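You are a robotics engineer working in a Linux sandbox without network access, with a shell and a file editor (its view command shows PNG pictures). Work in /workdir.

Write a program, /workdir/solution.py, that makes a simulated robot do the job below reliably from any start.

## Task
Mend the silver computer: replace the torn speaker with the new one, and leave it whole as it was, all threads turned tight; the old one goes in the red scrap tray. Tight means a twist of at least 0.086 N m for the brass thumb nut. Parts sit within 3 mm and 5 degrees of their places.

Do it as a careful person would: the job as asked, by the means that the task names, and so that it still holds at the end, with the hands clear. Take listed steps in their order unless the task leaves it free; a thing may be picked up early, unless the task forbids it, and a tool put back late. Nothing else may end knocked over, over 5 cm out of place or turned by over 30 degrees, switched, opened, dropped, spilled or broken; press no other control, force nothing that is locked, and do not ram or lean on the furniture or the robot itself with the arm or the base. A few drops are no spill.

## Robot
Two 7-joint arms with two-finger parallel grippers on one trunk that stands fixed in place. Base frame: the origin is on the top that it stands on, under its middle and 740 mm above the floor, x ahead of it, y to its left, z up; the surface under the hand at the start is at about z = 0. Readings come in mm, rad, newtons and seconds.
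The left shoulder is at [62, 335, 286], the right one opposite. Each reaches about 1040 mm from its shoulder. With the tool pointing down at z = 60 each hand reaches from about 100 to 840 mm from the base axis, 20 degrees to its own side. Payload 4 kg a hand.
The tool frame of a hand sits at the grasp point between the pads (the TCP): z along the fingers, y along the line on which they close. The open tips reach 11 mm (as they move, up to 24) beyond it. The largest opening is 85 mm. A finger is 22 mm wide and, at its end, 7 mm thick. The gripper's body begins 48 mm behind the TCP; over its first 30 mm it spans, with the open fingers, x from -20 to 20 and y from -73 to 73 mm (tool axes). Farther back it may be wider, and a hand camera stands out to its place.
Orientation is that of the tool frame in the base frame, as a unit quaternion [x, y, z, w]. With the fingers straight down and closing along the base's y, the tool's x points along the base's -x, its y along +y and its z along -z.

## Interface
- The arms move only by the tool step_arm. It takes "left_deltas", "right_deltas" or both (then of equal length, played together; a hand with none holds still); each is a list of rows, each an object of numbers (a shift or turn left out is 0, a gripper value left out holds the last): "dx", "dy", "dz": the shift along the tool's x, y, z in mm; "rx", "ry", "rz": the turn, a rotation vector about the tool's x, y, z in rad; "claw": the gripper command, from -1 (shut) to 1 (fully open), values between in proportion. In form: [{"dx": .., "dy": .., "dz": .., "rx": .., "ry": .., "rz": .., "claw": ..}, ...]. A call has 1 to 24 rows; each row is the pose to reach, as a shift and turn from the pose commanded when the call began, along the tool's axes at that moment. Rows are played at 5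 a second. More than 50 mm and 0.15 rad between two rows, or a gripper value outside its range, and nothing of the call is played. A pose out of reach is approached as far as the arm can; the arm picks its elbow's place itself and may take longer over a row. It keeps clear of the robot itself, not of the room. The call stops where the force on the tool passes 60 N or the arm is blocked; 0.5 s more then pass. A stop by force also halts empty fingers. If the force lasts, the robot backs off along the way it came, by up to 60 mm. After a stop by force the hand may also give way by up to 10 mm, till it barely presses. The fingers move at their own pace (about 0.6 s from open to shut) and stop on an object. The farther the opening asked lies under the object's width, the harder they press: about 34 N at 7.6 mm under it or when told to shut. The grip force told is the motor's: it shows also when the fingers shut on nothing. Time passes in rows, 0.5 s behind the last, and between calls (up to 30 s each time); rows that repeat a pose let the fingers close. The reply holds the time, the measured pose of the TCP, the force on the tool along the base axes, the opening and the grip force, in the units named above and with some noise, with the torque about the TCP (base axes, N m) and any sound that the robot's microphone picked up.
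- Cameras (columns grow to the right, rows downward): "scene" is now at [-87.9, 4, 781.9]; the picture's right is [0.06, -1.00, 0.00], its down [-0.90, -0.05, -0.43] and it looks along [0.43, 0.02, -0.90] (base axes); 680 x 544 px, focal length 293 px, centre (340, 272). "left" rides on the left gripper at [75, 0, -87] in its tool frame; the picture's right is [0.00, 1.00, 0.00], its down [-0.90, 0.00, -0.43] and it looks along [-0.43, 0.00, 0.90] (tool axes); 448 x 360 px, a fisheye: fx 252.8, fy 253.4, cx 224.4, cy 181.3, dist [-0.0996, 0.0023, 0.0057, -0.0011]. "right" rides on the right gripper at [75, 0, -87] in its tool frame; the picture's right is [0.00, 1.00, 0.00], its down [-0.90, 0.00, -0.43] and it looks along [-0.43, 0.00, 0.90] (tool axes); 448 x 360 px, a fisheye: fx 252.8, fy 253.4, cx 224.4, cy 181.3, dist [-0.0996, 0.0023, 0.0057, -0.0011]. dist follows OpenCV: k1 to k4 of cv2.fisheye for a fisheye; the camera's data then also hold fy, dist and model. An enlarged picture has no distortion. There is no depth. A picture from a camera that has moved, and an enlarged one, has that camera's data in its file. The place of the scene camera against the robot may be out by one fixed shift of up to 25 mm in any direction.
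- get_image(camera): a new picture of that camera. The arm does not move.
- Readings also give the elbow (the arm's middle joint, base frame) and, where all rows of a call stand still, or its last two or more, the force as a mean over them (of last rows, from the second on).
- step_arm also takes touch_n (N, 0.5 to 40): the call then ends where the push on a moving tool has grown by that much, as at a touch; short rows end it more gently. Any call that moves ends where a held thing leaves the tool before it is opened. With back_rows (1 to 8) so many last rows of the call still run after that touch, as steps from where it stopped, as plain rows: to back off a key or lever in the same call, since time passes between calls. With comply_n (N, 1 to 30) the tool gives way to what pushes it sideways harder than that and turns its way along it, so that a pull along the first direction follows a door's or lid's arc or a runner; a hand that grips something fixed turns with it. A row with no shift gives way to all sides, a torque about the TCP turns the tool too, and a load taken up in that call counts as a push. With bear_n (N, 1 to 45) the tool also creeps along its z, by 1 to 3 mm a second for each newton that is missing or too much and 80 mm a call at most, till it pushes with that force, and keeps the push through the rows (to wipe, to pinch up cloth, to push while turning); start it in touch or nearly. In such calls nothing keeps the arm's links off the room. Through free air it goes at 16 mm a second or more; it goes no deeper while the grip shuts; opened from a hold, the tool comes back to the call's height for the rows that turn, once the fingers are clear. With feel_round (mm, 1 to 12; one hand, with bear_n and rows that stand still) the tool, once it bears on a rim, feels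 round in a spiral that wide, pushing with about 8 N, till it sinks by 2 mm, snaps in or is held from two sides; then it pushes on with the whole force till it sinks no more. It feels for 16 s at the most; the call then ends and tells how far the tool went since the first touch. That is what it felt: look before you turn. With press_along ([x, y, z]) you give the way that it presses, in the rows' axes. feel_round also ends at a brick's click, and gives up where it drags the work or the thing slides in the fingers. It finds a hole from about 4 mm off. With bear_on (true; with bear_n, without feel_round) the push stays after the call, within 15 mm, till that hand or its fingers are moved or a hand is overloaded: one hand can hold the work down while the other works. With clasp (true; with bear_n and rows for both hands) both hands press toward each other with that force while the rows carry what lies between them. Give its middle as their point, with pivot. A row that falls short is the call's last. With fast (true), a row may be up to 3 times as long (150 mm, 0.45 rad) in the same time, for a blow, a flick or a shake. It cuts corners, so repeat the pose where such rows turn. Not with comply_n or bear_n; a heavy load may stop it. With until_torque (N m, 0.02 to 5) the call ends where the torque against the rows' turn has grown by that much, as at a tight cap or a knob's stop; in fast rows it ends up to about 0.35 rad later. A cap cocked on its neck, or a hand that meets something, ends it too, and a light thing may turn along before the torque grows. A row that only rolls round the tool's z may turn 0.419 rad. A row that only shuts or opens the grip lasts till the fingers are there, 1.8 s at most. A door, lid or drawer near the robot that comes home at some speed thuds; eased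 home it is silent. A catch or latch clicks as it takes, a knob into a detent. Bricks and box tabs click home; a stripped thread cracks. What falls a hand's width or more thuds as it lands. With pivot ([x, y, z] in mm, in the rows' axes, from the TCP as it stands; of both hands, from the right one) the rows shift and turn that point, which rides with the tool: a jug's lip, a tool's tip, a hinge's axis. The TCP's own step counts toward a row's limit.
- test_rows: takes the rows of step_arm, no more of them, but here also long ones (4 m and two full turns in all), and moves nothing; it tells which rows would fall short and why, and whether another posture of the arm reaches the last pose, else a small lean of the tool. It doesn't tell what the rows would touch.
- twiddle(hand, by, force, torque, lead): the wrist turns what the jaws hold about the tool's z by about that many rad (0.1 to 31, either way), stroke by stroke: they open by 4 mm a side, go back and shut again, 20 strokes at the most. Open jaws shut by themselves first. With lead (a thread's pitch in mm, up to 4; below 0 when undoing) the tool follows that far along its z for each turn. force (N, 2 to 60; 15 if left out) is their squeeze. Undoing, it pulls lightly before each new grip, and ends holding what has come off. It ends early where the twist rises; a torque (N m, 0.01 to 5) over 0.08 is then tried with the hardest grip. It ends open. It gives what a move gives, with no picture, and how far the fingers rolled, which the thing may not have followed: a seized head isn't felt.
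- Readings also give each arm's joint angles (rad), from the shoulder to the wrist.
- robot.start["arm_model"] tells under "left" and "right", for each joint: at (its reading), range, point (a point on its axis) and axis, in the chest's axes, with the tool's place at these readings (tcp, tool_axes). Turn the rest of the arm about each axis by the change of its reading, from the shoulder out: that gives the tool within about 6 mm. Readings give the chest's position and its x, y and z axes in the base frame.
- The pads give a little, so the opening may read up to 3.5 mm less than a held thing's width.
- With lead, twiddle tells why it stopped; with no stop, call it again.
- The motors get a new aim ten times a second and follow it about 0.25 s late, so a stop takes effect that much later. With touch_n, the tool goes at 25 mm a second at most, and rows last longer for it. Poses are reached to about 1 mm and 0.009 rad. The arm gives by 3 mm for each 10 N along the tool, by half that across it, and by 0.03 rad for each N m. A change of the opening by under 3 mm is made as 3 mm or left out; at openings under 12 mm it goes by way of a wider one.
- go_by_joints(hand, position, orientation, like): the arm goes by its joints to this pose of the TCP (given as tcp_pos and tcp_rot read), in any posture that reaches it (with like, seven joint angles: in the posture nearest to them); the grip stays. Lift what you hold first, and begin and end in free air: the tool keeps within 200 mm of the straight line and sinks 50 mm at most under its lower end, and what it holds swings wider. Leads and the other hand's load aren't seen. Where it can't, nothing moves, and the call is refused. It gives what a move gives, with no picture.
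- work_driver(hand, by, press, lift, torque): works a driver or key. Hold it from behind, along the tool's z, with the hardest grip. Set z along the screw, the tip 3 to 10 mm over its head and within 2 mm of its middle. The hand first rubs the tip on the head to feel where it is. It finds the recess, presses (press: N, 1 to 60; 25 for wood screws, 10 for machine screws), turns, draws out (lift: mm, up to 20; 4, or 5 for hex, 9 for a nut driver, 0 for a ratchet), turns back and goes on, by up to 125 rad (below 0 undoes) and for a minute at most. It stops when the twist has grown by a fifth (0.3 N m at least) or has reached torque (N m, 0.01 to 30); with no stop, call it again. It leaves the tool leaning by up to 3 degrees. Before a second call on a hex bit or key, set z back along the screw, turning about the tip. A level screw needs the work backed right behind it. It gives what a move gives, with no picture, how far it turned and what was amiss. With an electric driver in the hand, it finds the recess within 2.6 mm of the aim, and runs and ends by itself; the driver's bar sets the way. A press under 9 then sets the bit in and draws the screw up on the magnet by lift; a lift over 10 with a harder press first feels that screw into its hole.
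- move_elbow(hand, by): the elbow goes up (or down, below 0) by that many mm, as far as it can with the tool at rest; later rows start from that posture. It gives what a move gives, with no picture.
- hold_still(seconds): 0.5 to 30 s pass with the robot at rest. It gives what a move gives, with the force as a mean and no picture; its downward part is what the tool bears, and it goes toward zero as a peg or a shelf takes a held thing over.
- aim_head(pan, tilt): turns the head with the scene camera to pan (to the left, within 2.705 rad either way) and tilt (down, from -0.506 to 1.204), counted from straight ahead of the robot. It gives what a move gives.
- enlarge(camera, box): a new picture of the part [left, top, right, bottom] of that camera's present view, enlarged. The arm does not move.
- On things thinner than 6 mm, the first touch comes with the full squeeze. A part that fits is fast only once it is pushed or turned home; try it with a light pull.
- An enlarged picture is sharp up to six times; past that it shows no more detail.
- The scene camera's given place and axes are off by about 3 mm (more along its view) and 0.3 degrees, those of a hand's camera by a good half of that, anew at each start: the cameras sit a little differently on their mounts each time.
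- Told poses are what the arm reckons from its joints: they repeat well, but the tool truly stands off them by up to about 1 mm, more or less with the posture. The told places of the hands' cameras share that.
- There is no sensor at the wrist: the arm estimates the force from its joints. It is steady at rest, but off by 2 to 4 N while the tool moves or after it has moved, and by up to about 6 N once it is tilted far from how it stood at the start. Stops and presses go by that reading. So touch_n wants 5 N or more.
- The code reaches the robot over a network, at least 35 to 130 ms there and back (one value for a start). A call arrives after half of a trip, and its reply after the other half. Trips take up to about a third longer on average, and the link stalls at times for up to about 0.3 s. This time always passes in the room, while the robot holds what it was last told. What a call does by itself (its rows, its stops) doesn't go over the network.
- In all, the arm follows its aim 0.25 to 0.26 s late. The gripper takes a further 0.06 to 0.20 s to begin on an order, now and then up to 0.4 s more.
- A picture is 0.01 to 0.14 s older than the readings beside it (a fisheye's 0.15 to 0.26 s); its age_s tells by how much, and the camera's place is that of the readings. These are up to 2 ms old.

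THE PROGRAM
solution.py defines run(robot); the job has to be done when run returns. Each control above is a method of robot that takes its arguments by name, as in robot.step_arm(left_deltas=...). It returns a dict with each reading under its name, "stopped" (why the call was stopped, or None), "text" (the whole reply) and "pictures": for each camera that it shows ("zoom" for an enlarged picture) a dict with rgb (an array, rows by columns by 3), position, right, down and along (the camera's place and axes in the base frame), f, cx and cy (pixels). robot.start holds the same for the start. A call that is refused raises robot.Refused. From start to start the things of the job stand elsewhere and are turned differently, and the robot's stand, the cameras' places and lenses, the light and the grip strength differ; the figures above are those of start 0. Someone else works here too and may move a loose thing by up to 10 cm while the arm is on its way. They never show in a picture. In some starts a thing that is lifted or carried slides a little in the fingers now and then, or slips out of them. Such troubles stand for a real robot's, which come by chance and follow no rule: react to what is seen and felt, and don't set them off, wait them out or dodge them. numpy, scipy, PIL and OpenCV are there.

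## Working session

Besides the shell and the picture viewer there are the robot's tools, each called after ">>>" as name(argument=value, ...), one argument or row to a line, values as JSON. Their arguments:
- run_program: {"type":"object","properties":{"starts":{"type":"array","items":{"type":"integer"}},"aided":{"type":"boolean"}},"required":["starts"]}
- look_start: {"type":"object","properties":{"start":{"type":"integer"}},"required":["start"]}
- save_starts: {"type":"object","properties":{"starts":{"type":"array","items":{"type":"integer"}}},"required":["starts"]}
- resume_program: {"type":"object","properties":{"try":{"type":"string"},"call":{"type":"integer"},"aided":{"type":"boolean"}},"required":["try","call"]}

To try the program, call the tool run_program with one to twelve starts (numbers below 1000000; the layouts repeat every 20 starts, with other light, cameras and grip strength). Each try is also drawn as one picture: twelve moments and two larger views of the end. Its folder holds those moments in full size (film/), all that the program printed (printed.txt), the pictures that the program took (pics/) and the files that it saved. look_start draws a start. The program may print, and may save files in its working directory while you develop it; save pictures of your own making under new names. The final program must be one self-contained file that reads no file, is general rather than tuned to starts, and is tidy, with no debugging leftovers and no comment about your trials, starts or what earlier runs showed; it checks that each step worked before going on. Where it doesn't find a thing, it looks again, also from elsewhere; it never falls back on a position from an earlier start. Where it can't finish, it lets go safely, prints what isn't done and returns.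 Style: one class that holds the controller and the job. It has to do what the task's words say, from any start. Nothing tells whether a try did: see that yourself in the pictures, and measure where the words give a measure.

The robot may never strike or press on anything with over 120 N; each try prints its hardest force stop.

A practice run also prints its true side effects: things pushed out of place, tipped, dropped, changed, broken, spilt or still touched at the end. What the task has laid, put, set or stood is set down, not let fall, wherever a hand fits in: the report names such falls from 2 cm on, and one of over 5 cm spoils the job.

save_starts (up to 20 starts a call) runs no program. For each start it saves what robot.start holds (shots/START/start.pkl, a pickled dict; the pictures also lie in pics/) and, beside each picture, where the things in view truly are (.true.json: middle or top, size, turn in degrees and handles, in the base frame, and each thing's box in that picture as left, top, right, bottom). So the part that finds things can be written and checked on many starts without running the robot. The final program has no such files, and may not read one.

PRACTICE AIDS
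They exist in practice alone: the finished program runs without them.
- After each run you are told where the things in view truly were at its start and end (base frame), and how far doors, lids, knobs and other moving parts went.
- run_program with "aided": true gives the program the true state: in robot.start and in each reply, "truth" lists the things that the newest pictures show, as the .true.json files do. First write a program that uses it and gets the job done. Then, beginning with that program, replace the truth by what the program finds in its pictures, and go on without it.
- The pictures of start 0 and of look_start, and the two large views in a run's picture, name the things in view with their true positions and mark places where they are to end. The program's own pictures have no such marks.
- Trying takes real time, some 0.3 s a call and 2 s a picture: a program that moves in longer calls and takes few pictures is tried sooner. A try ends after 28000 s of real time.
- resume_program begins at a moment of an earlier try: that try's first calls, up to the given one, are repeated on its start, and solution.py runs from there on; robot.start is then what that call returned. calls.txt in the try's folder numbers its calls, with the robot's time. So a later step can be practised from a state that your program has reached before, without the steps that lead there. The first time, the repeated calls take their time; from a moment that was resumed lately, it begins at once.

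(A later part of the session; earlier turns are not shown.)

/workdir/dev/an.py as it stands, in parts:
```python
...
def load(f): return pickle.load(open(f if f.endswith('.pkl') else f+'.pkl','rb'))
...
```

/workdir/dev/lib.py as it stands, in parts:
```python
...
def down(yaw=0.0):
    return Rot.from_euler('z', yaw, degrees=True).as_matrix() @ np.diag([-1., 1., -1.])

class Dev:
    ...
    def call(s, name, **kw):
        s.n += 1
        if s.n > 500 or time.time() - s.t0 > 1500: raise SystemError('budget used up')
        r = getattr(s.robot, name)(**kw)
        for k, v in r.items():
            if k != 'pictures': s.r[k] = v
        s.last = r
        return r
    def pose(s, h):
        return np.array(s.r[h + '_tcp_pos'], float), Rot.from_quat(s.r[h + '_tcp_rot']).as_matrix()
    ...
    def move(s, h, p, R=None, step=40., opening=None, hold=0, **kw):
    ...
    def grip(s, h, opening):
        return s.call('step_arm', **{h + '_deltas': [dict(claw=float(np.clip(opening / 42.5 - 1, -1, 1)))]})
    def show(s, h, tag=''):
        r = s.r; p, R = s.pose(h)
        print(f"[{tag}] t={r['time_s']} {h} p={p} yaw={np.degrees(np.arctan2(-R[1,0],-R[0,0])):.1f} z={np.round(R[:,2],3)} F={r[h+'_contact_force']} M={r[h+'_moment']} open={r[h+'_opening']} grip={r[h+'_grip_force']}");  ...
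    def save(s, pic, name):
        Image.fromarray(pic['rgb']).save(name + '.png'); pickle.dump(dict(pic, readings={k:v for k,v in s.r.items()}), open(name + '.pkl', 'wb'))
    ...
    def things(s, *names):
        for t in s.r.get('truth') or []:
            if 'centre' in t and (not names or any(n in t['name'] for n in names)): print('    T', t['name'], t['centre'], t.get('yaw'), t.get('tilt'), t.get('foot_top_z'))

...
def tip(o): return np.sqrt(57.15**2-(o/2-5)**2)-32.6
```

View /workdir/pics/m3.png

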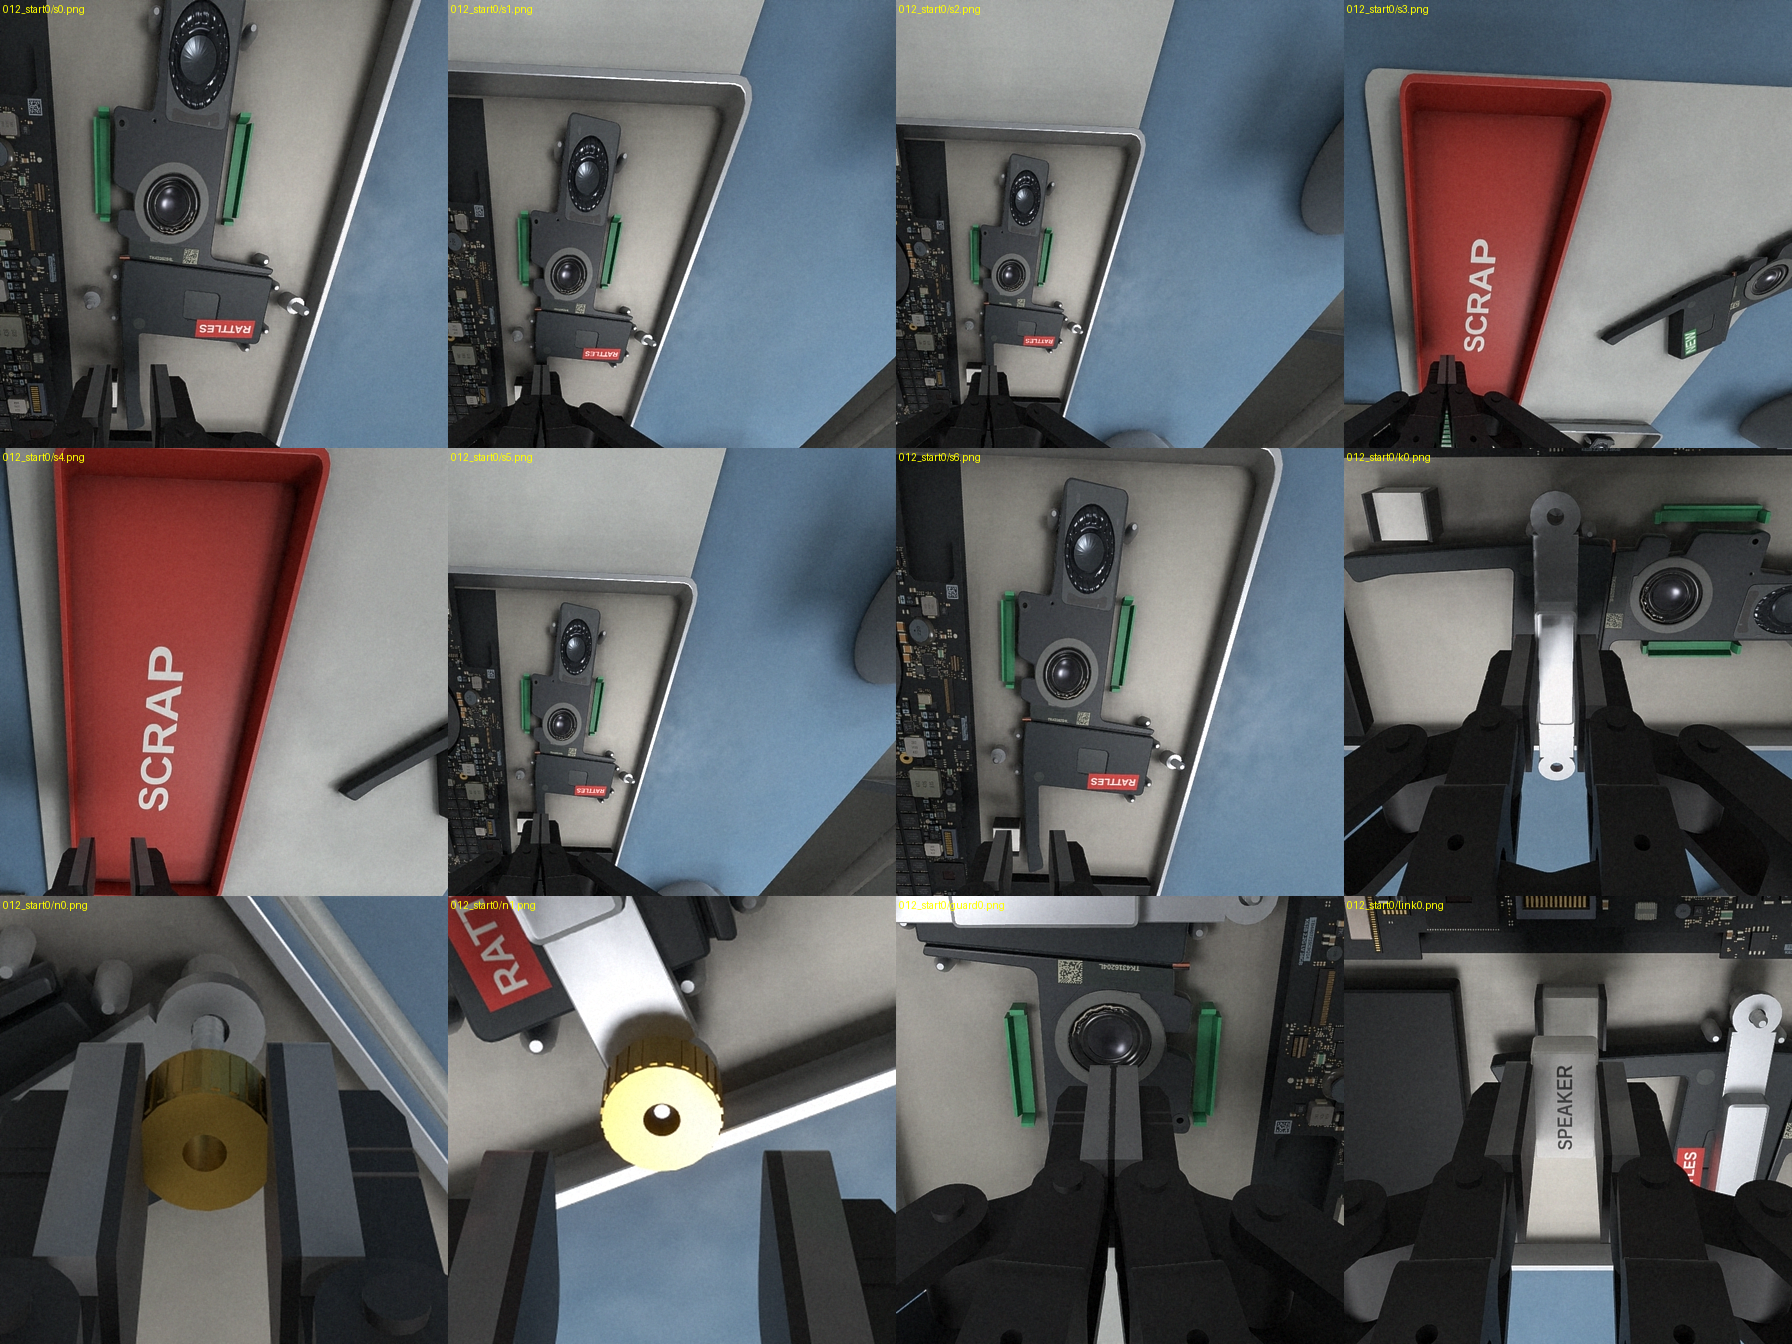

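View /workdir/pics/m2.png

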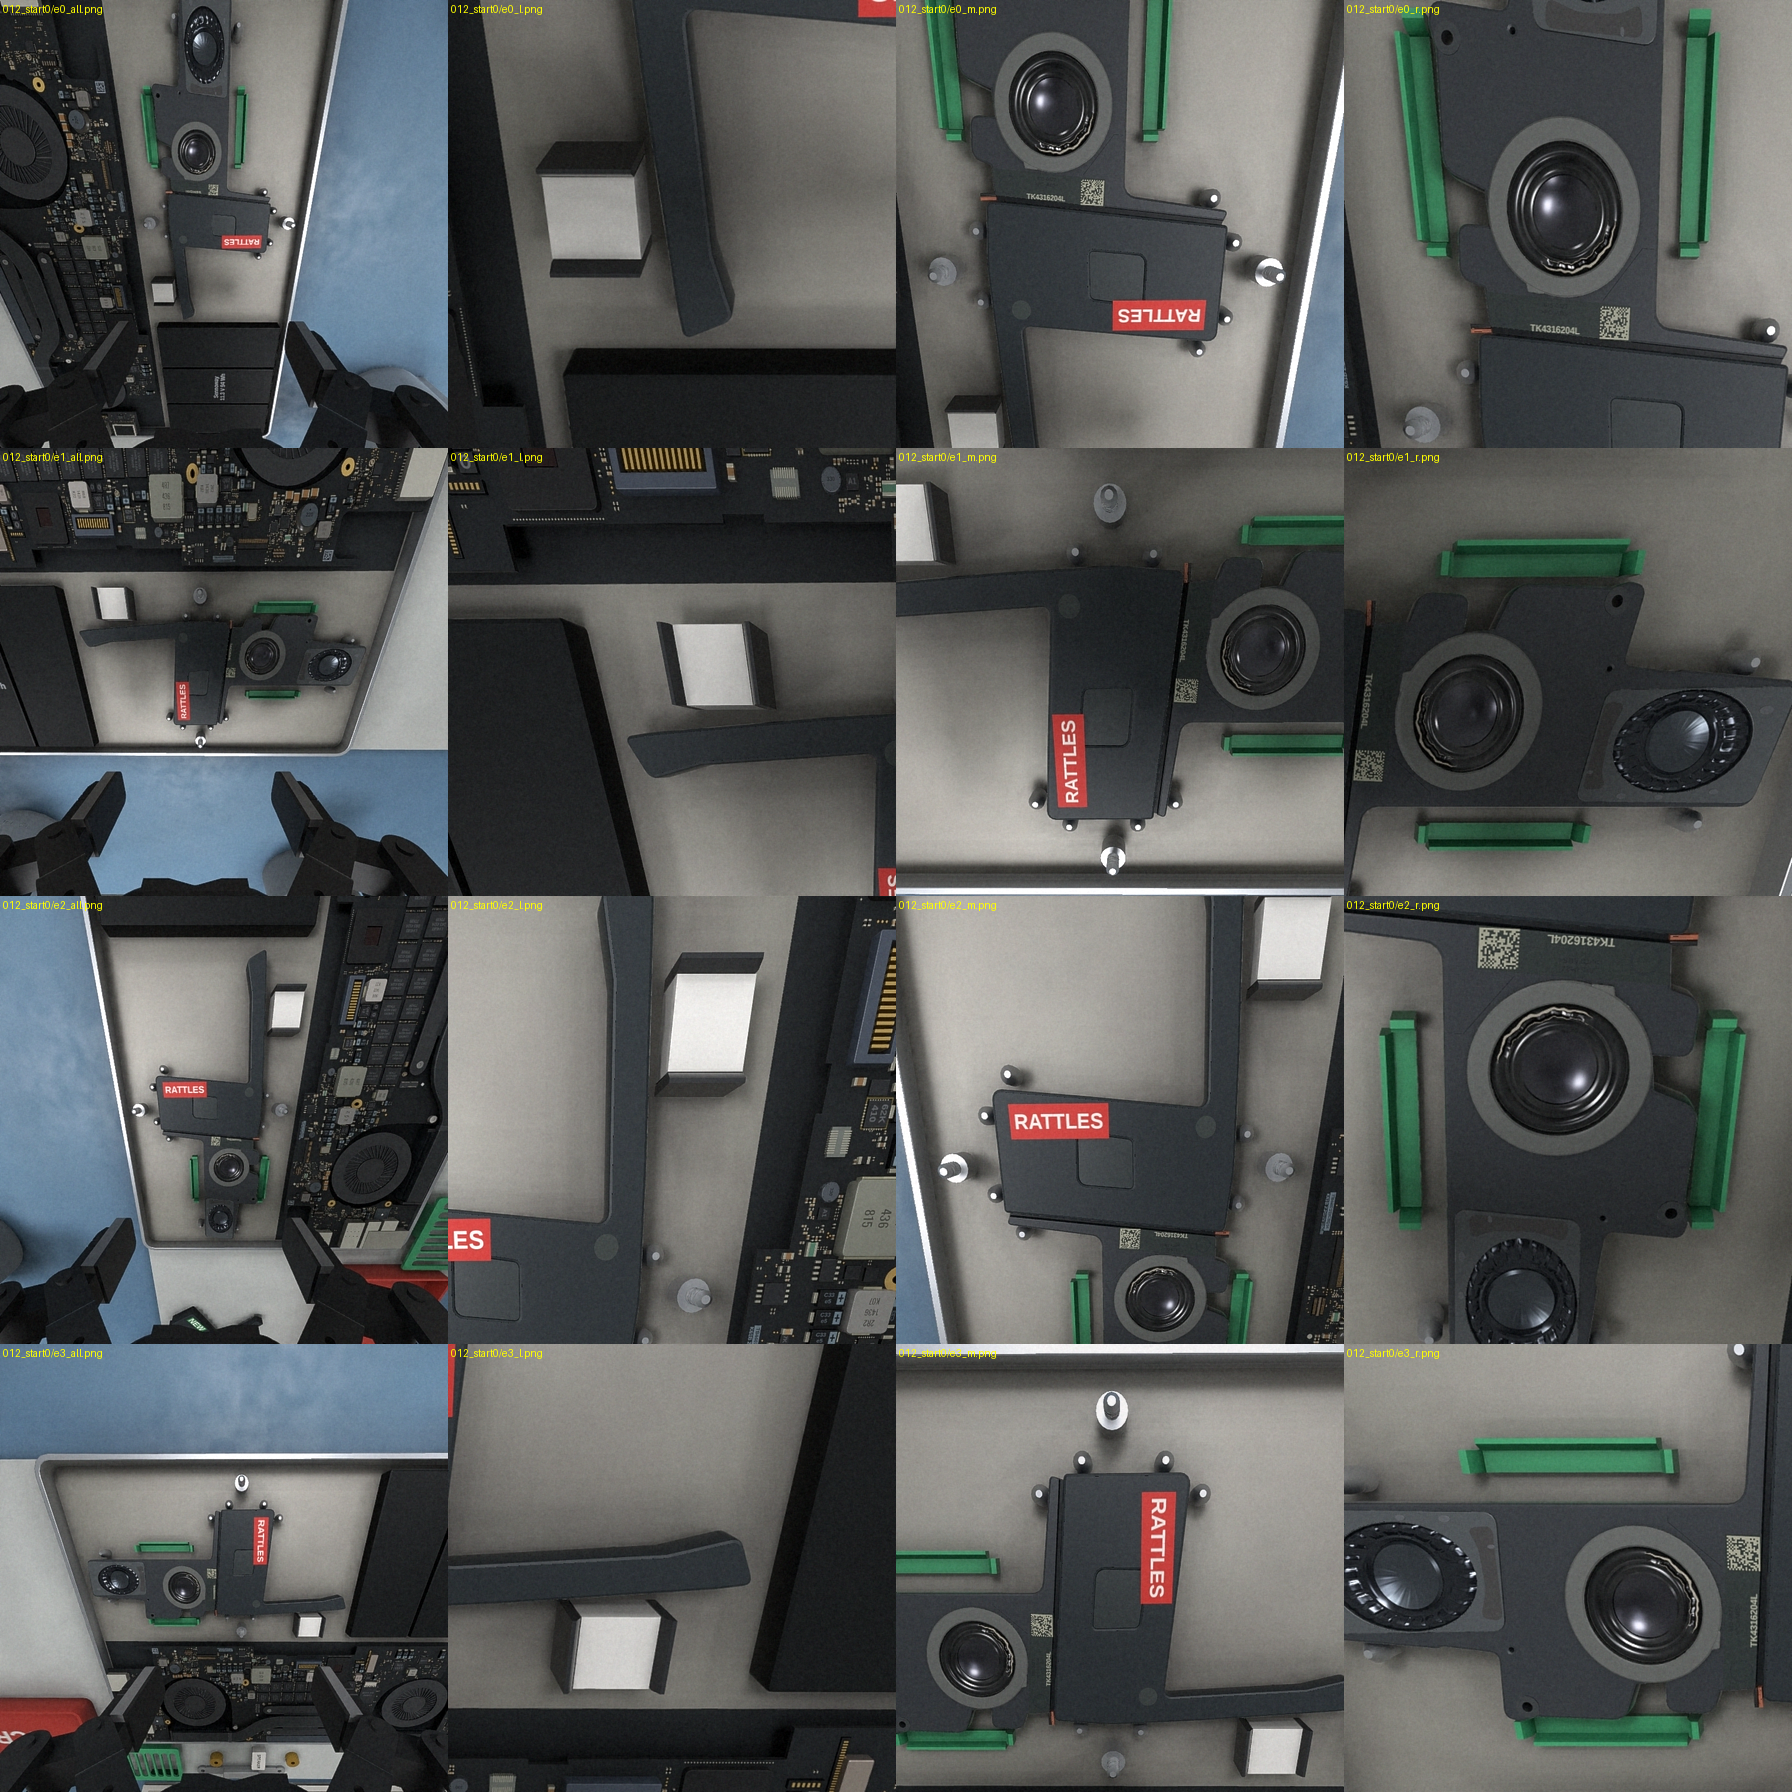

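```bash
cd /workdir; cat runs/012_start0/printed.txt | cut -c1-260; cat shots/0/pics/*scene*.true.json | head -c 3500
```

```text
[gbj] t=328.9 right p=[254.9 115.7 110.6] yaw=-0.1 z=[ 0.  0. -1.] F=[-0.4, -0.7, 0.2] M=[0.06, -0.13, -0.09] open=85.2 grip=0.1
[1.548, 0.691, 0.627, 1.669, -0.482, 0.941, 2.4] [ 1.604       0.719       0.731       1.67       -0.565       0.977
  2.47279633] 3.1757702827453613
[gbj] t=334.7 right p=[254.3 115.5 110.9] yaw=-89.9 z=[ 0.004  0.001 -1.   ] F=[-0.4, -0.1, 0.2] M=[0.11, -0.01, -0.02] open=85.2 grip=0.0
[1.632, 0.728, 0.771, 1.677, -0.59, 0.981, 0.922] [ 1.604  0.719  0.731  1.67  -0.565  0.977  0.902] 4.02060604095459
[gbj] t=340.9 right p=[255.  115.4 110.7] yaw=-179.8 z=[-0.002  0.002 -1.   ] F=[-1.1, -0.5, 0.1] M=[-0.03, -0.17, 0.21] open=85.2 grip=0.0
[1.585, 0.707, 0.695, 1.672, -0.538, 0.96, -0.689] [ 1.604       0.719       0.731       1.67       -0.565       0.977
 -0.66879633] 3.130023717880249
[gbj] t=346.1 right p=[254.9 114.9 110.9] yaw=105.1 z=[ 0.002  0.003 -1.   ] F=[-0.7, 0.6, 0.3] M=[-0.3, 0.01, -0.02] open=85.2 grip=0.2
[1.599, 0.71, 0.716, 1.676, -0.548, 0.962, -1.99] [ 1.604       0.719       0.731       1.67       -0.565       0.977
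 -1.97779327] 2.6196556091308594
[down] t=351.4 right p=[279.3 162.1  52.7] yaw=91.9 z=[ 0.004 -0.001 -1.   ] F=[-1.3, -0.3, 2.3] M=[0.07, -0.06, 0.12] open=16.8 grip=0.1
      >> stopped in row 12 (right hand): the force on the tool changed by as much as was asked; the commanded pose now lies on the row's line, as far along as the tool got
[grip] t=352.4 right p=[279.3 162.   52.6] yaw=91.9 z=[ 0.004 -0.004 -1.   ] F=[-1.0, 0.0, 1.2] M=[0.07, -0.11, 0.12] open=0.0 grip=27.5
[lift] t=354.5 right p=[278.6 161.2  67.5] yaw=91.9 z=[ 0.004 -0.001 -1.   ] F=[-0.1, -0.2, -1.9] M=[0.03, -0.03, -0.26] open=0.0 grip=27.7
    T torn speaker [252.0, 114.0, 20.0] -90.0 0 [15.0, 26.0]
    T torn speaker [252.0, 114.0, 20.0] -90.0 0 [15.0, 26.0]
[tray] t=365.7 right p=[462.1 -94.3  36.3] yaw=91.9 z=[ 0.004 -0.001 -1.   ] F=[-0.4, -0.6, 2.7] M=[-0.02, -0.04, 0.25] open=0.0 grip=27.4
      >> stopped in row 12 (right hand): the force on the tool changed by as much as was asked; the commanded pose now lies on the row's line, as far along as the tool got
    T torn speaker [252.0, 114.0, 20.0] -90.0 0 [15.0, 26.0]
[regrip] t=395.4 right p=[462.2 -94.2  36.3] yaw=91.9 z=[ 0.003 -0.006 -1.   ] F=[-0.1, -0.2, 0.5] M=[-0.11, 0.15, 0.12] open=0.0 grip=27.5
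    T torn speaker [252.0, 114.0, 20.0] -90.0 0 [15.0, 26.0]
[seat] t=405.0 right p=[279.4 162.7  50.1] yaw=91.9 z=[ 0.003  0.    -1.   ] F=[-0.5, -0.7, 2.2] M=[0.12, -0.11, 0.26] open=0.0 grip=27.1
      >> stopped in row 13 (right hand): the force on the tool changed by as much as was asked; the commanded pose now lies on the row's line, as far along as the tool got
    T torn speaker [252.0, 114.0, 20.0] -90.0 0 [15.0, 26.0]
    T silver computer [308.0, 189.0, 22.0] -90.0 0 [8.0, 35.0]
[fetch] t=416.9 right p=[496.4 130.6  34. ] yaw=-89.4 z=[-0.001 -0.004 -1.   ] F=[-0.7, 0.3, 0.8] M=[-0.22, -0.25, 0.13] open=13.3 grip=33.7
    T speaker bracket [250.0, 132.0, 50.0] -90.0 0 [45.0, 55.0]
[bracket] t=424.5 right p=[250.3 131.2  59.7] yaw=180.0 z=[ 0.006  0.004 -1.   ] F=[-1.5, -1.4, -1.0] M=[-0.04, -0.25, 0.18] open=12.8 grip=33.7
      >> stopped in row 10 (right hand): the force on the tool changed by as much as was asked; the commanded pose now lies on the row's line, as far along as the tool got
    T speaker bracket [250.0, 131.0, 30.0] -90.0 0 [26.0, 35.0]
    T silver computer [308.0, 189.0, 22.0] -90.0 0 [8.0, 35.0]
[fetch] t=433.4 right p=[471.  100.4  34.6] yaw=-89.8 z=[-0.004  0.001 -1.   ] F=[-1.1, -1.1, 0.8] M=[0.06, -0.19, 0.25] open=13.9 grip=33.7
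[] t=439.5 right p=[202.1 129.9  73.8] yaw=55.2 z=[ 0.005 -0.002 -1.   ] F=[2.1, -0.5, 0.4] M=[0.09, 0.31, 0.02] open=13.9 grip=34.1
[0.853, 0.81, -0.689, 1.682, 0.642, 0.89, 2.295]
[nut on] t=442.6 right p=[202.4 130.8  58.8] yaw=55.0 z=[ 0.005 -0.002 -1.   ] F=[-0.4, 0.4, 1.4] M=[-0.13, -0.05, 0.18] open=13.9 grip=33.7
      >> stopped in row 12 (right hand): the force on the tool changed by as much as was asked; the commanded pose now lies on the row's line, as far along as the tool got
[in] t=448.6 right p=[202.1 130.4  58.2] yaw=55.1 z=[ 0.004  0.002 -1.   ] F=[-0.3, -0.4, -2.9] M=[-0.14, -0.12, 0.1] open=13.9 grip=33.6
    T brass thumb nut [202.0, 130.0, 37.0] -103.0 0 [32.0, 41.0]
    T brass thumb nut [470.0, 191.0, 13.0] 113.0 0 [8.0, 17.0]
[in] t=462.5 right p=[202.3 130.9  56.8] yaw=54.8 z=[ 0.003  0.004 -1.   ] F=[0.0, -0.4, 1.1] M=[-0.19, -0.06, -0.08] open=13.9 grip=34.0
    T brass thumb nut [202.0, 130.0, 36.0] -102.0 0 [31.0, 40.0]
    T brass thumb nut [470.0, 191.0, 13.0] 113.0 0 [8.0, 17.0]
[in] t=475.9 right p=[202.  130.3  55.9] yaw=54.9 z=[ 0.    -0.004 -1.   ] F=[-3.3, -1.6, -0.5] M=[0.0, -0.19, 0.06] open=13.9 grip=33.8
    T brass thumb nut [202.0, 130.0, 35.0] -102.0 0 [31.0, 40.0]
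    T brass thumb nut [470.0, 191.0, 13.0] 113.0 0 [8.0, 17.0]
[in] t=489.0 right p=[202.3 130.8  56. ] yaw=54.9 z=[-0.001  0.002 -1.   ] F=[0.5, -1.1, -0.4] M=[-0.03, -0.05, 0.09] open=13.9 grip=34.3
    T brass thumb nut [202.0, 130.0, 34.0] -102.0 0 [30.0, 39.0]
    T brass thumb nut [470.0, 191.0, 13.0] 113.0 0 [8.0, 17.0]
[in] t=501.9 right p=[202.2 130.3  55.9] yaw=54.7 z=[ 0.001 -0.002 -1.   ] F=[-0.3, -0.8, -0.1] M=[0.02, -0.17, 0.09] open=13.9 grip=33.8
    T brass thumb nut [202.0, 130.0, 34.0] -102.0 0 [29.0, 38.0]
    T brass thumb nut [470.0, 191.0, 13.0] 113.0 0 [8.0, 17.0]
[tw] t=541.6 right p=[202.2 130.7  54.9] yaw=161.6 z=[-0.006  0.003 -1.   ] F=[-0.4, -0.1, 0.5] M=[0.08, -0.03, 0.03] open=21.9 grip=0.1
      >> fingers rolled: 8.116 | strokes: 4 | stopped: the twist at the wrist rose to the torque asked for
51.17106294631958
    T brass thumb nut [202.0, 130.0, 33.0] 139.0 0 [28.0, 37.0]
    T brass thumb nut [470.0, 191.0, 13.0] 113.0 0 [8.0, 17.0]
    T silver computer [308.0, 189.0, 22.0] -90.0 0 [8.0, 35.0]
[tw] t=552.5 right p=[202.3 130.5  54.8] yaw=156.8 z=[-0.009  0.006 -1.   ] F=[-0.9, -1.0, 0.4] M=[-0.01, -0.02, -0.06] open=21.9 grip=0.0
      >> fingers rolled: 0.035 | strokes: 2 | stopped: the twist at the wrist rose to the torque asked for
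17.134220123291016
    T brass thumb nut [202.0, 130.0, 33.0] 134.0 0 [28.0, 37.0]
    T brass thumb nut [470.0, 191.0, 13.0] 113.0 0 [8.0, 17.0]
    T silver computer [308.0, 189.0, 22.0] -90.0 0 [8.0, 35.0]
[fetch] t=561.4 right p=[469.   42.4  44.4] yaw=-90.1 z=[ 0.003  0.006 -1.   ] F=[-6.4, -1.6, 18.4] M=[-0.08, 0.05, 0.03] open=0.0 grip=23.7
    T green speaker guard [471.0, 19.0, 14.0] -91.0 0 [8.0, 20.0]
[touch] t=567.8 right p=[266.2  82.6  50.2] yaw=-89.8 z=[-0.006  0.003 -1.   ] F=[-1.2, -0.6, 2.3] M=[-0.01, -0.16, 0.06] open=0.0 grip=27.6
      >> stopped in row 5 (right hand): the force on the tool changed by as much as was asked; the commanded pose now lies on the row's line, as far along as the tool got
    T green speaker guard [471.0, 19.0, 14.0] -91.0 0 [8.0, 20.0]
[push] t=569.0 right p=[266.2  82.6  50.1] yaw=-89.8 z=[-0.006 -0.    -1.   ] F=[-1.4, -1.0, 4.1] M=[-0.02, -0.13, 0.05] open=0.0 grip=23.9
[push] t=570.1 right p=[266.2  82.7  50. ] yaw=-89.8 z=[-0.003 -0.    -1.   ] F=[-1.7, -1.5, 6.3] M=[-0.06, -0.14, 0.05] open=0.0 grip=23.8
[push] t=571.2 right p=[266.2  82.7  49.9] yaw=-89.8 z=[-0.003 -0.    -1.   ] F=[-2.0, -2.0, 8.4] M=[-0.09, -0.15, 0.04] open=0.0 grip=23.5
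[push] t=572.4 right p=[266.2  82.8  49.8] yaw=-89.8 z=[-0.003 -0.    -1.   ] F=[-2.5, -3.0, 12.6] M=[-0.14, -0.12, 0.05] open=0.0 grip=23.6
[push] t=573.5 right p=[266.2  82.9  49.8] yaw=-89.8 z=[-0.004 -0.001 -1.   ] F=[-2.8, -3.7, 14.9] M=[-0.17, -0.12, 0.05] open=0.0 grip=23.7
    T green speaker guard [471.0, 19.0, 14.0] -91.0 0 [8.0, 20.0]
[back] t=574.7 right p=[266.2  82.8  50.1] yaw=-89.8 z=[-0.003  0.003 -1.   ] F=[-1.2, 0.4, 4.4] M=[-0.03, -0.09, 0.04] open=0.0 grip=23.6
    T green speaker guard [471.0, 19.0, 14.0] -91.0 0 [8.0, 20.0]
    T silver computer [308.0, 189.0, 22.0] -90.0 0 [8.0, 35.0]
[fetch] t=583.8 right p=[470.5 150.8  36.4] yaw=-179.9 z=[ 0.004  0.004 -1.   ] F=[-0.3, 0.2, 0.1] M=[-0.01, -0.14, 0.0] open=16.0 grip=34.0
    T white speaker link [286.0, 184.0, 54.0] -90.0 1 [50.0, 58.0]
[touch] t=591.4 right p=[287.3 184.   55. ] yaw=-180.0 z=[-0.004  0.004 -1.   ] F=[-0.7, -0.8, 1.1] M=[-0.12, 0.02, 0.09] open=16.0 grip=33.7
      >> stopped in row 9 (right hand): the force on the tool changed by as much as was asked; the commanded pose now lies on the row's line, as far along as the tool got
    T white speaker link [286.0, 184.0, 31.0] -90.0 0 [27.0, 35.0]
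[push] t=592.6 right p=[287.5 184.3  54.9] yaw=-180.0 z=[-0.004  0.002 -1.   ] F=[-1.0, -2.5, 3.0] M=[-0.17, 0.02, 0.1] open=16.0 grip=34.0
[push] t=593.8 right p=[287.5 184.3  54.9] yaw=-180.0 z=[-0.002  0.002 -1.   ] F=[-0.4, -3.1, 4.6] M=[-0.18, 0.01, 0.1] open=16.0 grip=33.6
[push] t=594.9 right p=[287.5 184.4  54.8] yaw=-180.0 z=[-0.002  0.002 -1.   ] F=[-0.5, -3.8, 6.2] M=[-0.19, 0.02, 0.1] open=16.0 grip=33.6
[push] t=596.0 right p=[287.5 184.4  54.8] yaw=179.9 z=[-0.002  0.002 -1.   ] F=[-1.1, -5.1, 9.7] M=[-0.23, 0.03, 0.09] open=16.0 grip=34.0
[push] t=597.2 right p=[287.5 184.4  54.7] yaw=-180.0 z=[-0.002  0.006 -1.   ] F=[-1.1, -4.1, 10.8] M=[-0.23, 0.03, 0.08] open=16.0 grip=34.1
    T white speaker link [286.0, 184.0, 31.0] -90.0 0 [27.0, 35.0]
[back] t=598.4 right p=[287.3 184.2  54.9] yaw=-180.0 z=[-0.002  0.004 -1.   ] F=[0.6, -1.3, 3.5] M=[-0.12, 0.03, 0.08] open=16.0 grip=33.6
    T white speaker link [286.0, 184.0, 31.0] -90.0 0 [27.0, 35.0]
    T silver computer [308.0, 189.0, 22.0] -90.0 0 [8.0, 35.0]
138 381.2298946380615
{"time_s": 0.0, "things": [{"name": "new speaker", "centre": [220.0, -143.0, 14.0], "size": [188.0, 72.0, 11.0], "yaw": -144.0, "tilt": 0, "foot_top_z": [8.0, 19.0], "box": [376, 263, 420, 320]}, {"name": "speaker bracket", "centre": [251.0, 130.0, 30.0], "size": [14.0, 110.0, 9.0], "yaw": -90.0, "tilt": 0, "foot_top_z": [25.0, 35.0], "box": [294, 261, 303, 290]}, {"name": "brass thumb nut", "centre": [203.0, 130.0, 33.0], "size": [15.0, 15.0, 9.0], "yaw": -90.0, "tilt": 0, "foot_top_z": [28.0, 37.0], "box": [293, 288, 299, 294]}, {"name": "brass thumb nut", "centre": [299.0, 130.0, 33.0], "size": [15.0, 15.0, 9.0], "yaw": -90.0, "tilt": 0, "foot_top_z": [28.0, 37.0]}, {"name": "green speaker guard", "centre": [266.0, 61.0, 23.0],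 "size": [82.0, 57.0, 12.0], "yaw": -90.0, "tilt": 0, "foot_top_z": [17.0, 29.0], "box": [308, 263, 338, 283]}, {"name": "white speaker link", "centre": [287.0, 183.0, 30.0], "size": [16.0, 32.0, 8.0], "yaw": -90.0, "tilt": 0, "foot_top_z": [26.0, 34.0], "box": [278, 258, 285, 269]}, {"name": "torn speaker", "centre": [253.0, 115.0, 20.0], "size": [188.0, 72.0, 11.0], "yaw": -90.0, "tilt": 0, "foot_top_z": [15.0, 26.0], "box": [273, 265, 335, 289]}, {"name": "red scrap tray", "top": [436.0, -141.0, 12.0], "size": [220.0, 100.0], "yaw": -90.0}, {"name": "speaker leaflet", "centre": [630.0, 207.0, 133.0], "size": [420.0, 193.0, 265.0], "yaw": -89.0, "tilt": 0, "foot_top_z": [0.0, 265.0], "box": [204, 94, 354, 203]}, {"name": "red scrap tray", "centre": [436.0, -141.0, 18.0], "size": [230.0, 110.0, 20.0], "yaw": -90.0, "tilt": 0, "foot_top_z": [8.0, 28.0], "box": [354, 210, 431, 246]}, {"name": "silver computer", "centre": [309.0, 189.0, 22.0], "size": [362.0, 240.0, 27.0], "yaw": -90.0, "tilt": 0, "foot_top_z": [8.0, 35.0], "box": [211, 221, 344, 301]}, {"name": "repair work board", "centre": [351.0, 159.0, 4.0], "size": [860.0, 330.0, 8.0], "yaw": -90.0, "tilt": 0, "foot_top_z": [0.0, 8.0], "box": [154, 199, 440, 308]}]}
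```

```bash
cd /workdir; cat > dev/lay.py <<'E'
import json,glob,numpy as np
for s in range(20):
    T=json.load(open(glob.glob(f'shots/{s}/pics/*scene*.true.json')[0]))['things']
    g=lambda n:[t for t in T if t['name']==n and 'centre' in t][0]
    n=g('new speaker'); l=g('silver computer'); t=g('red scrap tray')
    a=np.radians(n['yaw']+90); R=np.array([[np.cos(a),-np.sin(a)],[np.sin(a),np.cos(a)]])
    p=np.array(n['centre'][:2])+R@[12.7,-43]
    print(s,'lap',l['centre'][:2],'tray',t['centre'][:2],t['yaw'],'new',n['centre'][:2],'d',round((n['yaw']+90+180)%360-180),'grip',p.round(),'dist',round(np.hypot(p[0]-60,p[1]+335)),[x['name'] for x in T if x['name'] not in('new speaker','speaker bracket','brass thumb nut','green speaker guard','white speaker link','torn speaker','red scrap tray','speaker leaflet','silver computer','repair work board')])
E
python3 dev/lay.py; python3 - <<'E'
from PIL import Image
import glob
W=Image.new('RGB',(1360,1088))
for i,s in enumerate([0,1,12,18]):
    W.paste(Image.open(glob.glob(f'/workdir/shots/{s}/pics/*scene.png')[0]),((i%2)*680,(i//2)*544))
W.save('/workdir/pics/m1.png')
E
```

```text
0 lap [309.0, 189.0] tray [436.0, -141.0] -90.0 new [220.0, -143.0] d -54 grip [ 193. -179.] dist 205 []
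1 lap [259.0, 189.0] tray [386.0, -141.0] -90.0 new [173.0, -146.0] d -110 grip [ 128. -143.] dist 204 []
2 lap [309.0, 189.0] tray [436.0, -141.0] -90.0 new [240.0, -178.0] d 138 grip [ 259. -138.] dist 281 []
3 lap [309.0, 239.0] tray [436.0, -91.0] -90.0 new [213.0, -72.0] d -35 grip [ 199. -115.] dist 261 []
4 lap [259.0, 239.0] tray [386.0, -91.0] -90.0 new [153.0, -98.0] d 16 grip [ 177. -136.] dist 231 ['purple cloth']
5 lap [309.0, 139.0] tray [436.0, -191.0] -90.0 new [249.0, -177.0] d 19 grip [ 275. -214.] dist 247 []
6 lap [309.0, 189.0] tray [436.0, -141.0] -90.0 new [198.0, -134.0] d 19 grip [ 224. -171.] dist 232 []
7 lap [259.0, 189.0] tray [386.0, -141.0] -90.0 new [191.0, -172.0] d -160 grip [ 164. -136.] dist 225 []
8 lap [309.0, 189.0] tray [436.0, -141.0] -90.0 new [241.0, -181.0] d 79 grip [ 286. -177.] dist 276 []
9 lap [309.0, 189.0] tray [436.0, -141.0] -90.0 new [267.0, -129.0] d -9 grip [ 273. -173.] dist 267 []
10 lap [309.0, 189.0] tray [436.0, -141.0] -90.0 new [221.0, -160.0] d 73 grip [ 266. -160.] dist 270 []
11 lap [259.0, 239.0] tray [386.0, -91.0] -90.0 new [213.0, -89.0] d 5 grip [ 229. -131.] dist 265 []
12 lap [259.0, 189.0] tray [386.0, -141.0] -90.0 new [151.0, -143.0] d 152 grip [160. -99.] dist 256 []
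13 lap [309.0, 189.0] tray [436.0, -141.0] -90.0 new [227.0, -131.0] d 139 grip [246. -90.] dist 307 []
14 lap [309.0, 189.0] tray [436.0, -141.0] -90.0 new [227.0, -157.0] d 47 grip [ 267. -177.] dist 260 []
15 lap [259.0, 139.0] tray [386.0, -191.0] -90.0 new [249.0, -183.0] d 0 grip [ 262. -226.] dist 229 []
16 lap [309.0, 189.0] tray [436.0, -141.0] -90.0 new [244.0, -155.0] d 149 grip [ 255. -112.] dist 297 []
17 lap [309.0, 239.0] tray [436.0, -91.0] -90.0 new [222.0, -111.0] d 108 grip [259. -86.] dist 319 []
18 lap [259.0, 139.0] tray [386.0, -191.0] -90.0 new [172.0, -198.0] d 168 grip [ 169. -153.] dist 212 []
19 lap [259.0, 139.0] tray [386.0, -191.0] -90.0 new [249.0, -183.0] d 0 grip [ 262. -226.] dist 229 []
```

View /workdir/pics/m1.png

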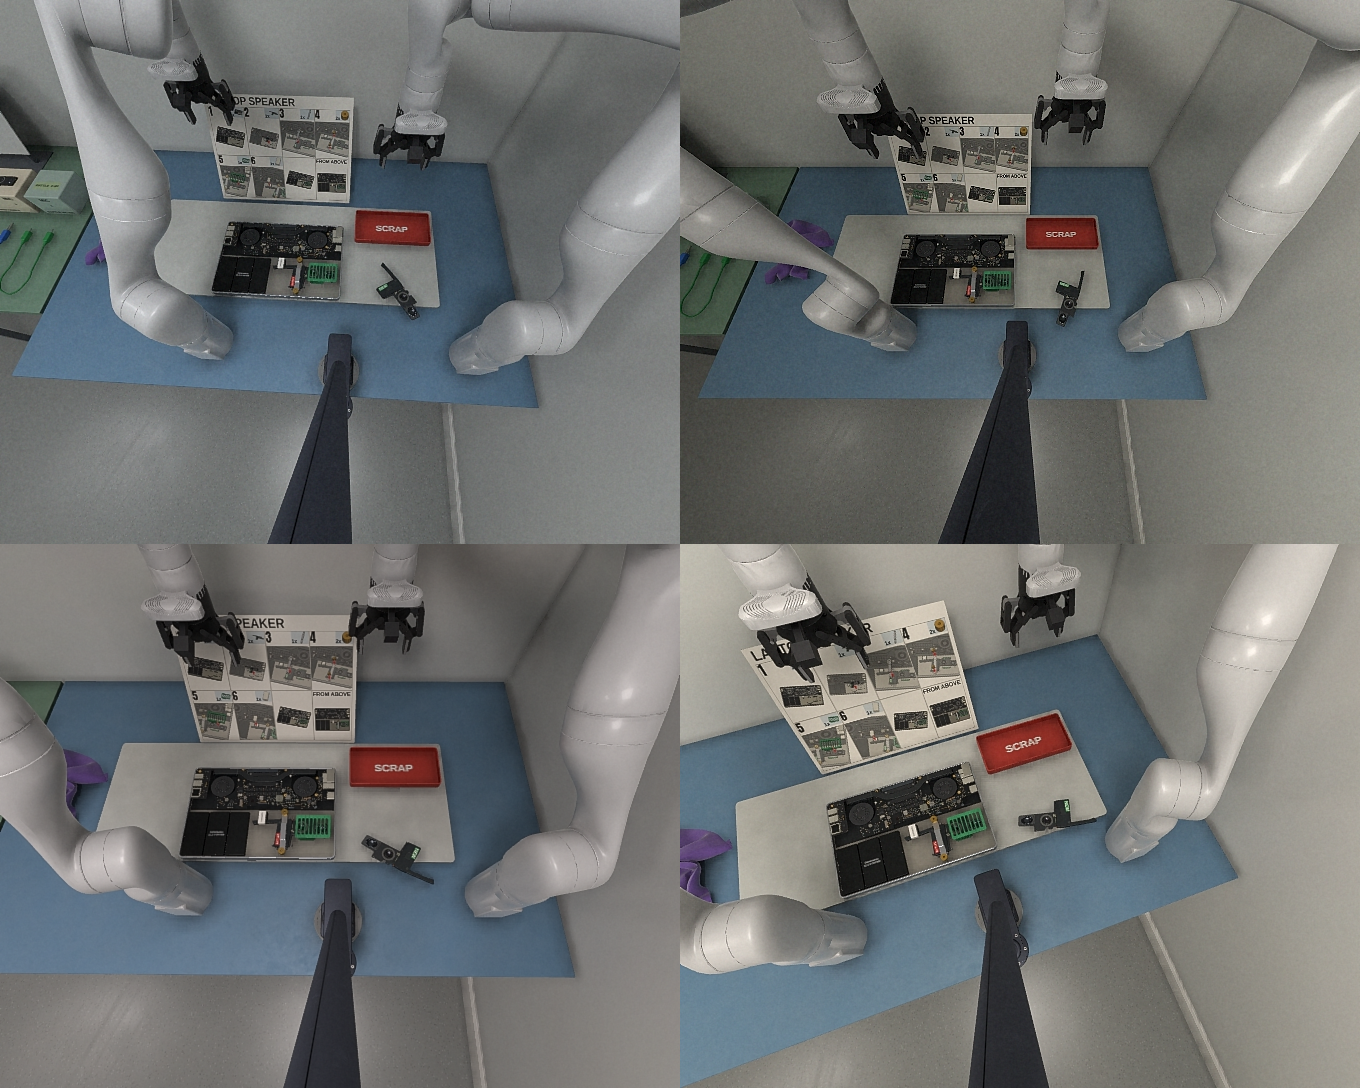

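```bash
cd /workdir; cat > dev/e10.py <<'E'
def run(robot):
    d = Dev(robot); h='right'
    R=down(-90); g=np.array([265.0,72.5,21.2+tip(42.5)])
    d.move(h,g+[0,0,35],R,opening=52,hold=2); d.look(h,[255,125,24],140,'s0')
    d.move(h,g,R,step=2,touch_n=5); d.show(h,'down'); 
    d.grip(h,0); d.show(h,'grip'); d.look(h,[255,135,24],160,'s1'); g=d.pose(h)[0]; R=d.pose(h)[1]
    d.rel(h,[0,0,14],step=2,touch_n=6); d.show(h,'lift'); d.rel(h,[0,0,14],step=5); d.things('torn')
    d.look(h,[255,135,50],160,'s2')
    if d.r['right_opening']<30: return
    d.move(h,[445,-184,72],R,step=30); d.things('torn'); d.look(h,[436,-130,50],170,'s3')
    d.move(h,[445,-184,50],R,step=8); d.move(h,[445,-184,30],R,step=1.5,touch_n=5); d.show(h,'tray'); gt=d.pose(h)[0]
    d.grip(h,52); d.rel(h,[0,0,60],step=10); d.things('torn','tray'); d.look(h,[436,-141,22],150,'s4')
    for i,(yaw,p) in enumerate([(-180,[200,130,90]),(-90,[250,70,90]),(0,[305,130,90])]):
        d.move(h, np.array(p), down(yaw), opening=85)
        d.look(h,[253,125,20],150,f'e{i}_all'); d.look(h,[250,130,24],85,f'e{i}_m')
    d.move(h,gt+[0,0,40],R,opening=52); d.move(h,gt+[0,0,0.3],R,step=3,touch_n=5); d.grip(h,0); d.show(h,'regrip'); d.rel(h,[0,0,32],step=5)
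    d.move(h,g+[0,0,28],R,step=30); d.look(h,[255,135,50],160,'s5'); d.things('torn')
    d.move(h,g+[0,0,14],R,step=5); d.look(h,[255,135,40],160,'s6'); d.move(h,g-[0,0,5],R,step=1.5,touch_n=5); d.show(h,'seat'); d.things('torn'); d.grip(h,52); d.rel(h,[0,0,40],step=8)
    d.look(h,[255,125,24],140,'s7'); d.things('torn','computer')
    def fetch(p,yaw,o):
        d.move(h,[p[0],p[1],80],down(yaw),opening=o,hold=2); d.move(h,p,down(yaw),step=5,touch_n=6); d.grip(h,0); d.show(h,'fetch'); d.rel(h,[0,0,45],step=8)
    for nm,p,yaw,o,t in [('guard',[471.5,40,34.5],-90.4,64,[265.6,82.2,42.6]),('link',[470.3,150.6,35.9],-180,28,[286.5,184.3,53.4])]:
        fetch(p,yaw,o); t=np.array(t); R=down(round(yaw))
        d.move(h,t+[0,0,25],R,step=25); d.things(nm); d.look(h,t+[0,20*(nm=='guard'),-10],150,nm+'0')
        d.move(h,t+[0,0,10],R,step=5); d.move(h,t-[0,0,3],R,step=1.5,touch_n=5); d.show(h,'touch'); d.things(nm)
        for f in (12,18,24,30,36):
            d.call('step_arm',right_deltas=[dict(dz=0)]*8,bear_n=f); d.show(h,f'bear{f}'); d.things(nm)
            if 'click' in d.last['text']: break
        d.call('step_arm',right_deltas=[dict(dz=-0.3*k) for k in range(1,9)],touch_n=5); d.show(h,'back'); d.things(nm)
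        d.grip(h,o); d.rel(h,[0,0,30],step=8); d.things(nm,'computer')
    # inner reach
    d.move(h,[300,-100,120],down(-90)); p,R=d.pose(h)
    for q in ([240,-180,36],[230,-180,36],[220,-180,36],[200,-150,36],[285,-335,36],[300,-335,36],[330,-380,30],[560,-380,30]):
        v=R.T@(np.array(q)-p); r=d.call('test_rows',right_deltas=[dict(dx=v[0],dy=v[1],dz=v[2])]); print(q,round(np.hypot(q[0]-60,q[1]+335)),r['text'][:250], [k for k in r if k not in('text','pictures')] if q[0]==240 else '')
    print(d.n, time.time()-d.t0)
E
cat dev/lib.py dev/e10.py > solution.py
```

```text
(no output)
```

>>> resume_program(
  try="011_start0",
  call=148,
  aided=true,
)

```text
start 0: the program crashed; ended at 433 s after 68 calls; force stops 0; side effects: none; picture: runs/013_start0/film.png
truly, at the start (base frame, mm): new speaker middle [220.0, -143.0, 14.0], turned -144.0 degrees; speaker bracket middle [251.0, 130.0, 30.0], turned -90.0 degrees; brass thumb nut middle [203.0, 130.0, 33.0], turned -90.0 degrees; brass thumb nut middle [299.0, 130.0, 33.0], turned -90.0 degrees; green speaker guard middle [266.0, 61.0, 23.0], turned -90.0 degrees; white speaker link middle [287.0, 183.0, 30.0], turned -90.0 degrees; torn speaker middle [253.0, 115.0, 20.0], turned -90.0 degrees; red scrap tray top [436.0, -141.0, 12.0], turned -90.0 degrees; speaker leaflet middle [630.0, 207.0, 133.0], turned -89.0 degrees; red scrap tray middle [436.0, -141.0, 18.0], turned -90.0 degrees; silver computer middle [309.0, 189.0, 22.0], turned -90.0 degrees; repair work board middle [351.0, 159.0, 4.0], turned -90.0 degrees
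truly, at the end (base frame, mm): new speaker middle [220.0, -143.0, 14.0], turned -144.0 degrees; speaker bracket middle [495.0, 130.0, 13.0], turned 0.0 degrees; brass thumb nut middle [471.0, 100.0, 13.0], turned 111.0 degrees; brass thumb nut middle [470.0, 191.0, 13.0], turned 113.0 degrees; green speaker guard middle [265.0, 62.0, 23.0], turned -90.0 degrees; white speaker link middle [286.0, 184.0, 31.0], turned -90.0 degrees; torn speaker middle [252.0, 115.0, 20.0], turned -90.0 degrees; red scrap tray top [436.0, -141.0, 12.0], turned -90.0 degrees; silver computer middle [308.0, 190.0, 22.0], turned -90.0 degrees; repair work board middle [351.0, 159.0, 4.0], turned -90.0 degrees; speaker leaflet middle [630.0, 207.0, 133.0], turned -89.0 degrees; red scrap tray middle [436.0, -141.0, 18.0], turned -90.0 degrees; purple cloth middle [375.0, 710.0, 14.0], its own corners [[257.0, 761.0, 12.0], [280.0, 652.0, 1.0], [426.0, 612.0, 1.0], [464.0, 821.0, 1.0]], 34% lying open
] M=[-0.57, 0.05, 0.21] open=16.0 grip=33.5
      >> heard: snap
    T white speaker link [286.0, 184.0, 30.0] -90.0 0 [26.0, 34.0]
[bear30] t=425.5 right p=[286.9 184.1  52.9] yaw=179.9 z=[ 0.004 -0.    -1.   ] F=[-4.0, -9.2, 30.7] M=[-0.63, 0.07, 0.21] open=16.0 grip=34.1
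    T white speaker link [286.0, 184.0, 30.0] -90.0 0 [26.0, 34.0]
[bear36] t=427.6 right p=[287.  184.2  52.9] yaw=179.9 z=[ 0.004 -0.002 -1.   ] F=[-5.1, -11.0, 35.8] M=[-0.72, 0.04, 0.2] open=16.0 grip=33.0
    T white speaker link [286.0, 184.0, 30.0] -90.0 0 [26.0, 34.0]
[back] t=429.8 right p=[287.  184.3  52.9] yaw=179.9 z=[ 0.006 -0.002 -1.   ] F=[-4.5, -9.8, 32.5] M=[-0.66, 0.01, 0.2] open=16.0 grip=33.7
    T white speaker link [286.0, 184.0, 30.0] -90.0 0 [26.0, 34.0]
[SHORT] t=432.9 right p=[286.1 184.2  65.7] yaw=179.9 z=[ 0.006 -0.    -1.   ] F=[1.1, 0.0, -1.4] M=[-0.16, 0.14, -0.06] open=28.1 grip=0.0
time_s: 432.9
left_tcp_pos: [399.8, 519.6, 330.6]
left_tcp_rot: [0.0, 1.0, 0.0, 0.001]
left_contact_force: [0.9, -1.3, -0.8]
left_moment: [0.28, 0.11, -0.07]
left_opening: 85.2
left_grip_force: 0.0
left_joint angles: [0.244, 0.253, 0.983, 1.593, -0.213, 1.408, -2.386]
left_elbow: [169.0, 311.0, 692.2]
right_tcp_pos: [286.1, 184.2, 65.7]
right_tcp_rot: [1.0, -0.001, 0.003, 0.0]
right_contact_force: [1.1, 0.0, -1.4]
right_moment: [-0.16, 0.14, -0.06]
right_opening: 28.1
right_grip_force: 0.0
right_joint angles: [1.487, 0.899, 0.618, 1.408, -0.559, 1.011, -0.754]
right_elbow: [94.0, 0.1, 544.8]
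right joints allow a turn about the tool's z of: [2.618, -4.887]
chest position: [-0.0, -0.1, 285.7]
chest axes: [[1.0, 0.0, 0.0], [0.0, 1.0, 0.0], [0.0, 0.0, 1.0]]
head pan, tilt: [0.056, 1.124]
Traceback (most recent call last):
  File "solution.py", line 125, in run
    d.grip(h,o); d.rel(h,[0,0,30],step=8); d.things(nm,'computer')
                 ~~~~~^^^^^^^^^^^^^^^^^^^
  File "solution.py", line 83, in _rel
    return s.move(h, p + np.asarray(v, float), R, step=step, hold=hold, **kw)
           ~~~~~~^^^^^^^^^^^^^^^^^^^^^^^^^^^^^^^^^^^^^^^^^^^^^^^^^^^^^^^^^^^^
  File "solution.py", line 44, in move
    s.show(h, 'SHORT'); print(r['text']); raise SystemError('fell short')
                                          ^^^^^^^^^^^^^^^^^^^^^^^^^^^^^^^
SystemError: fell short
```

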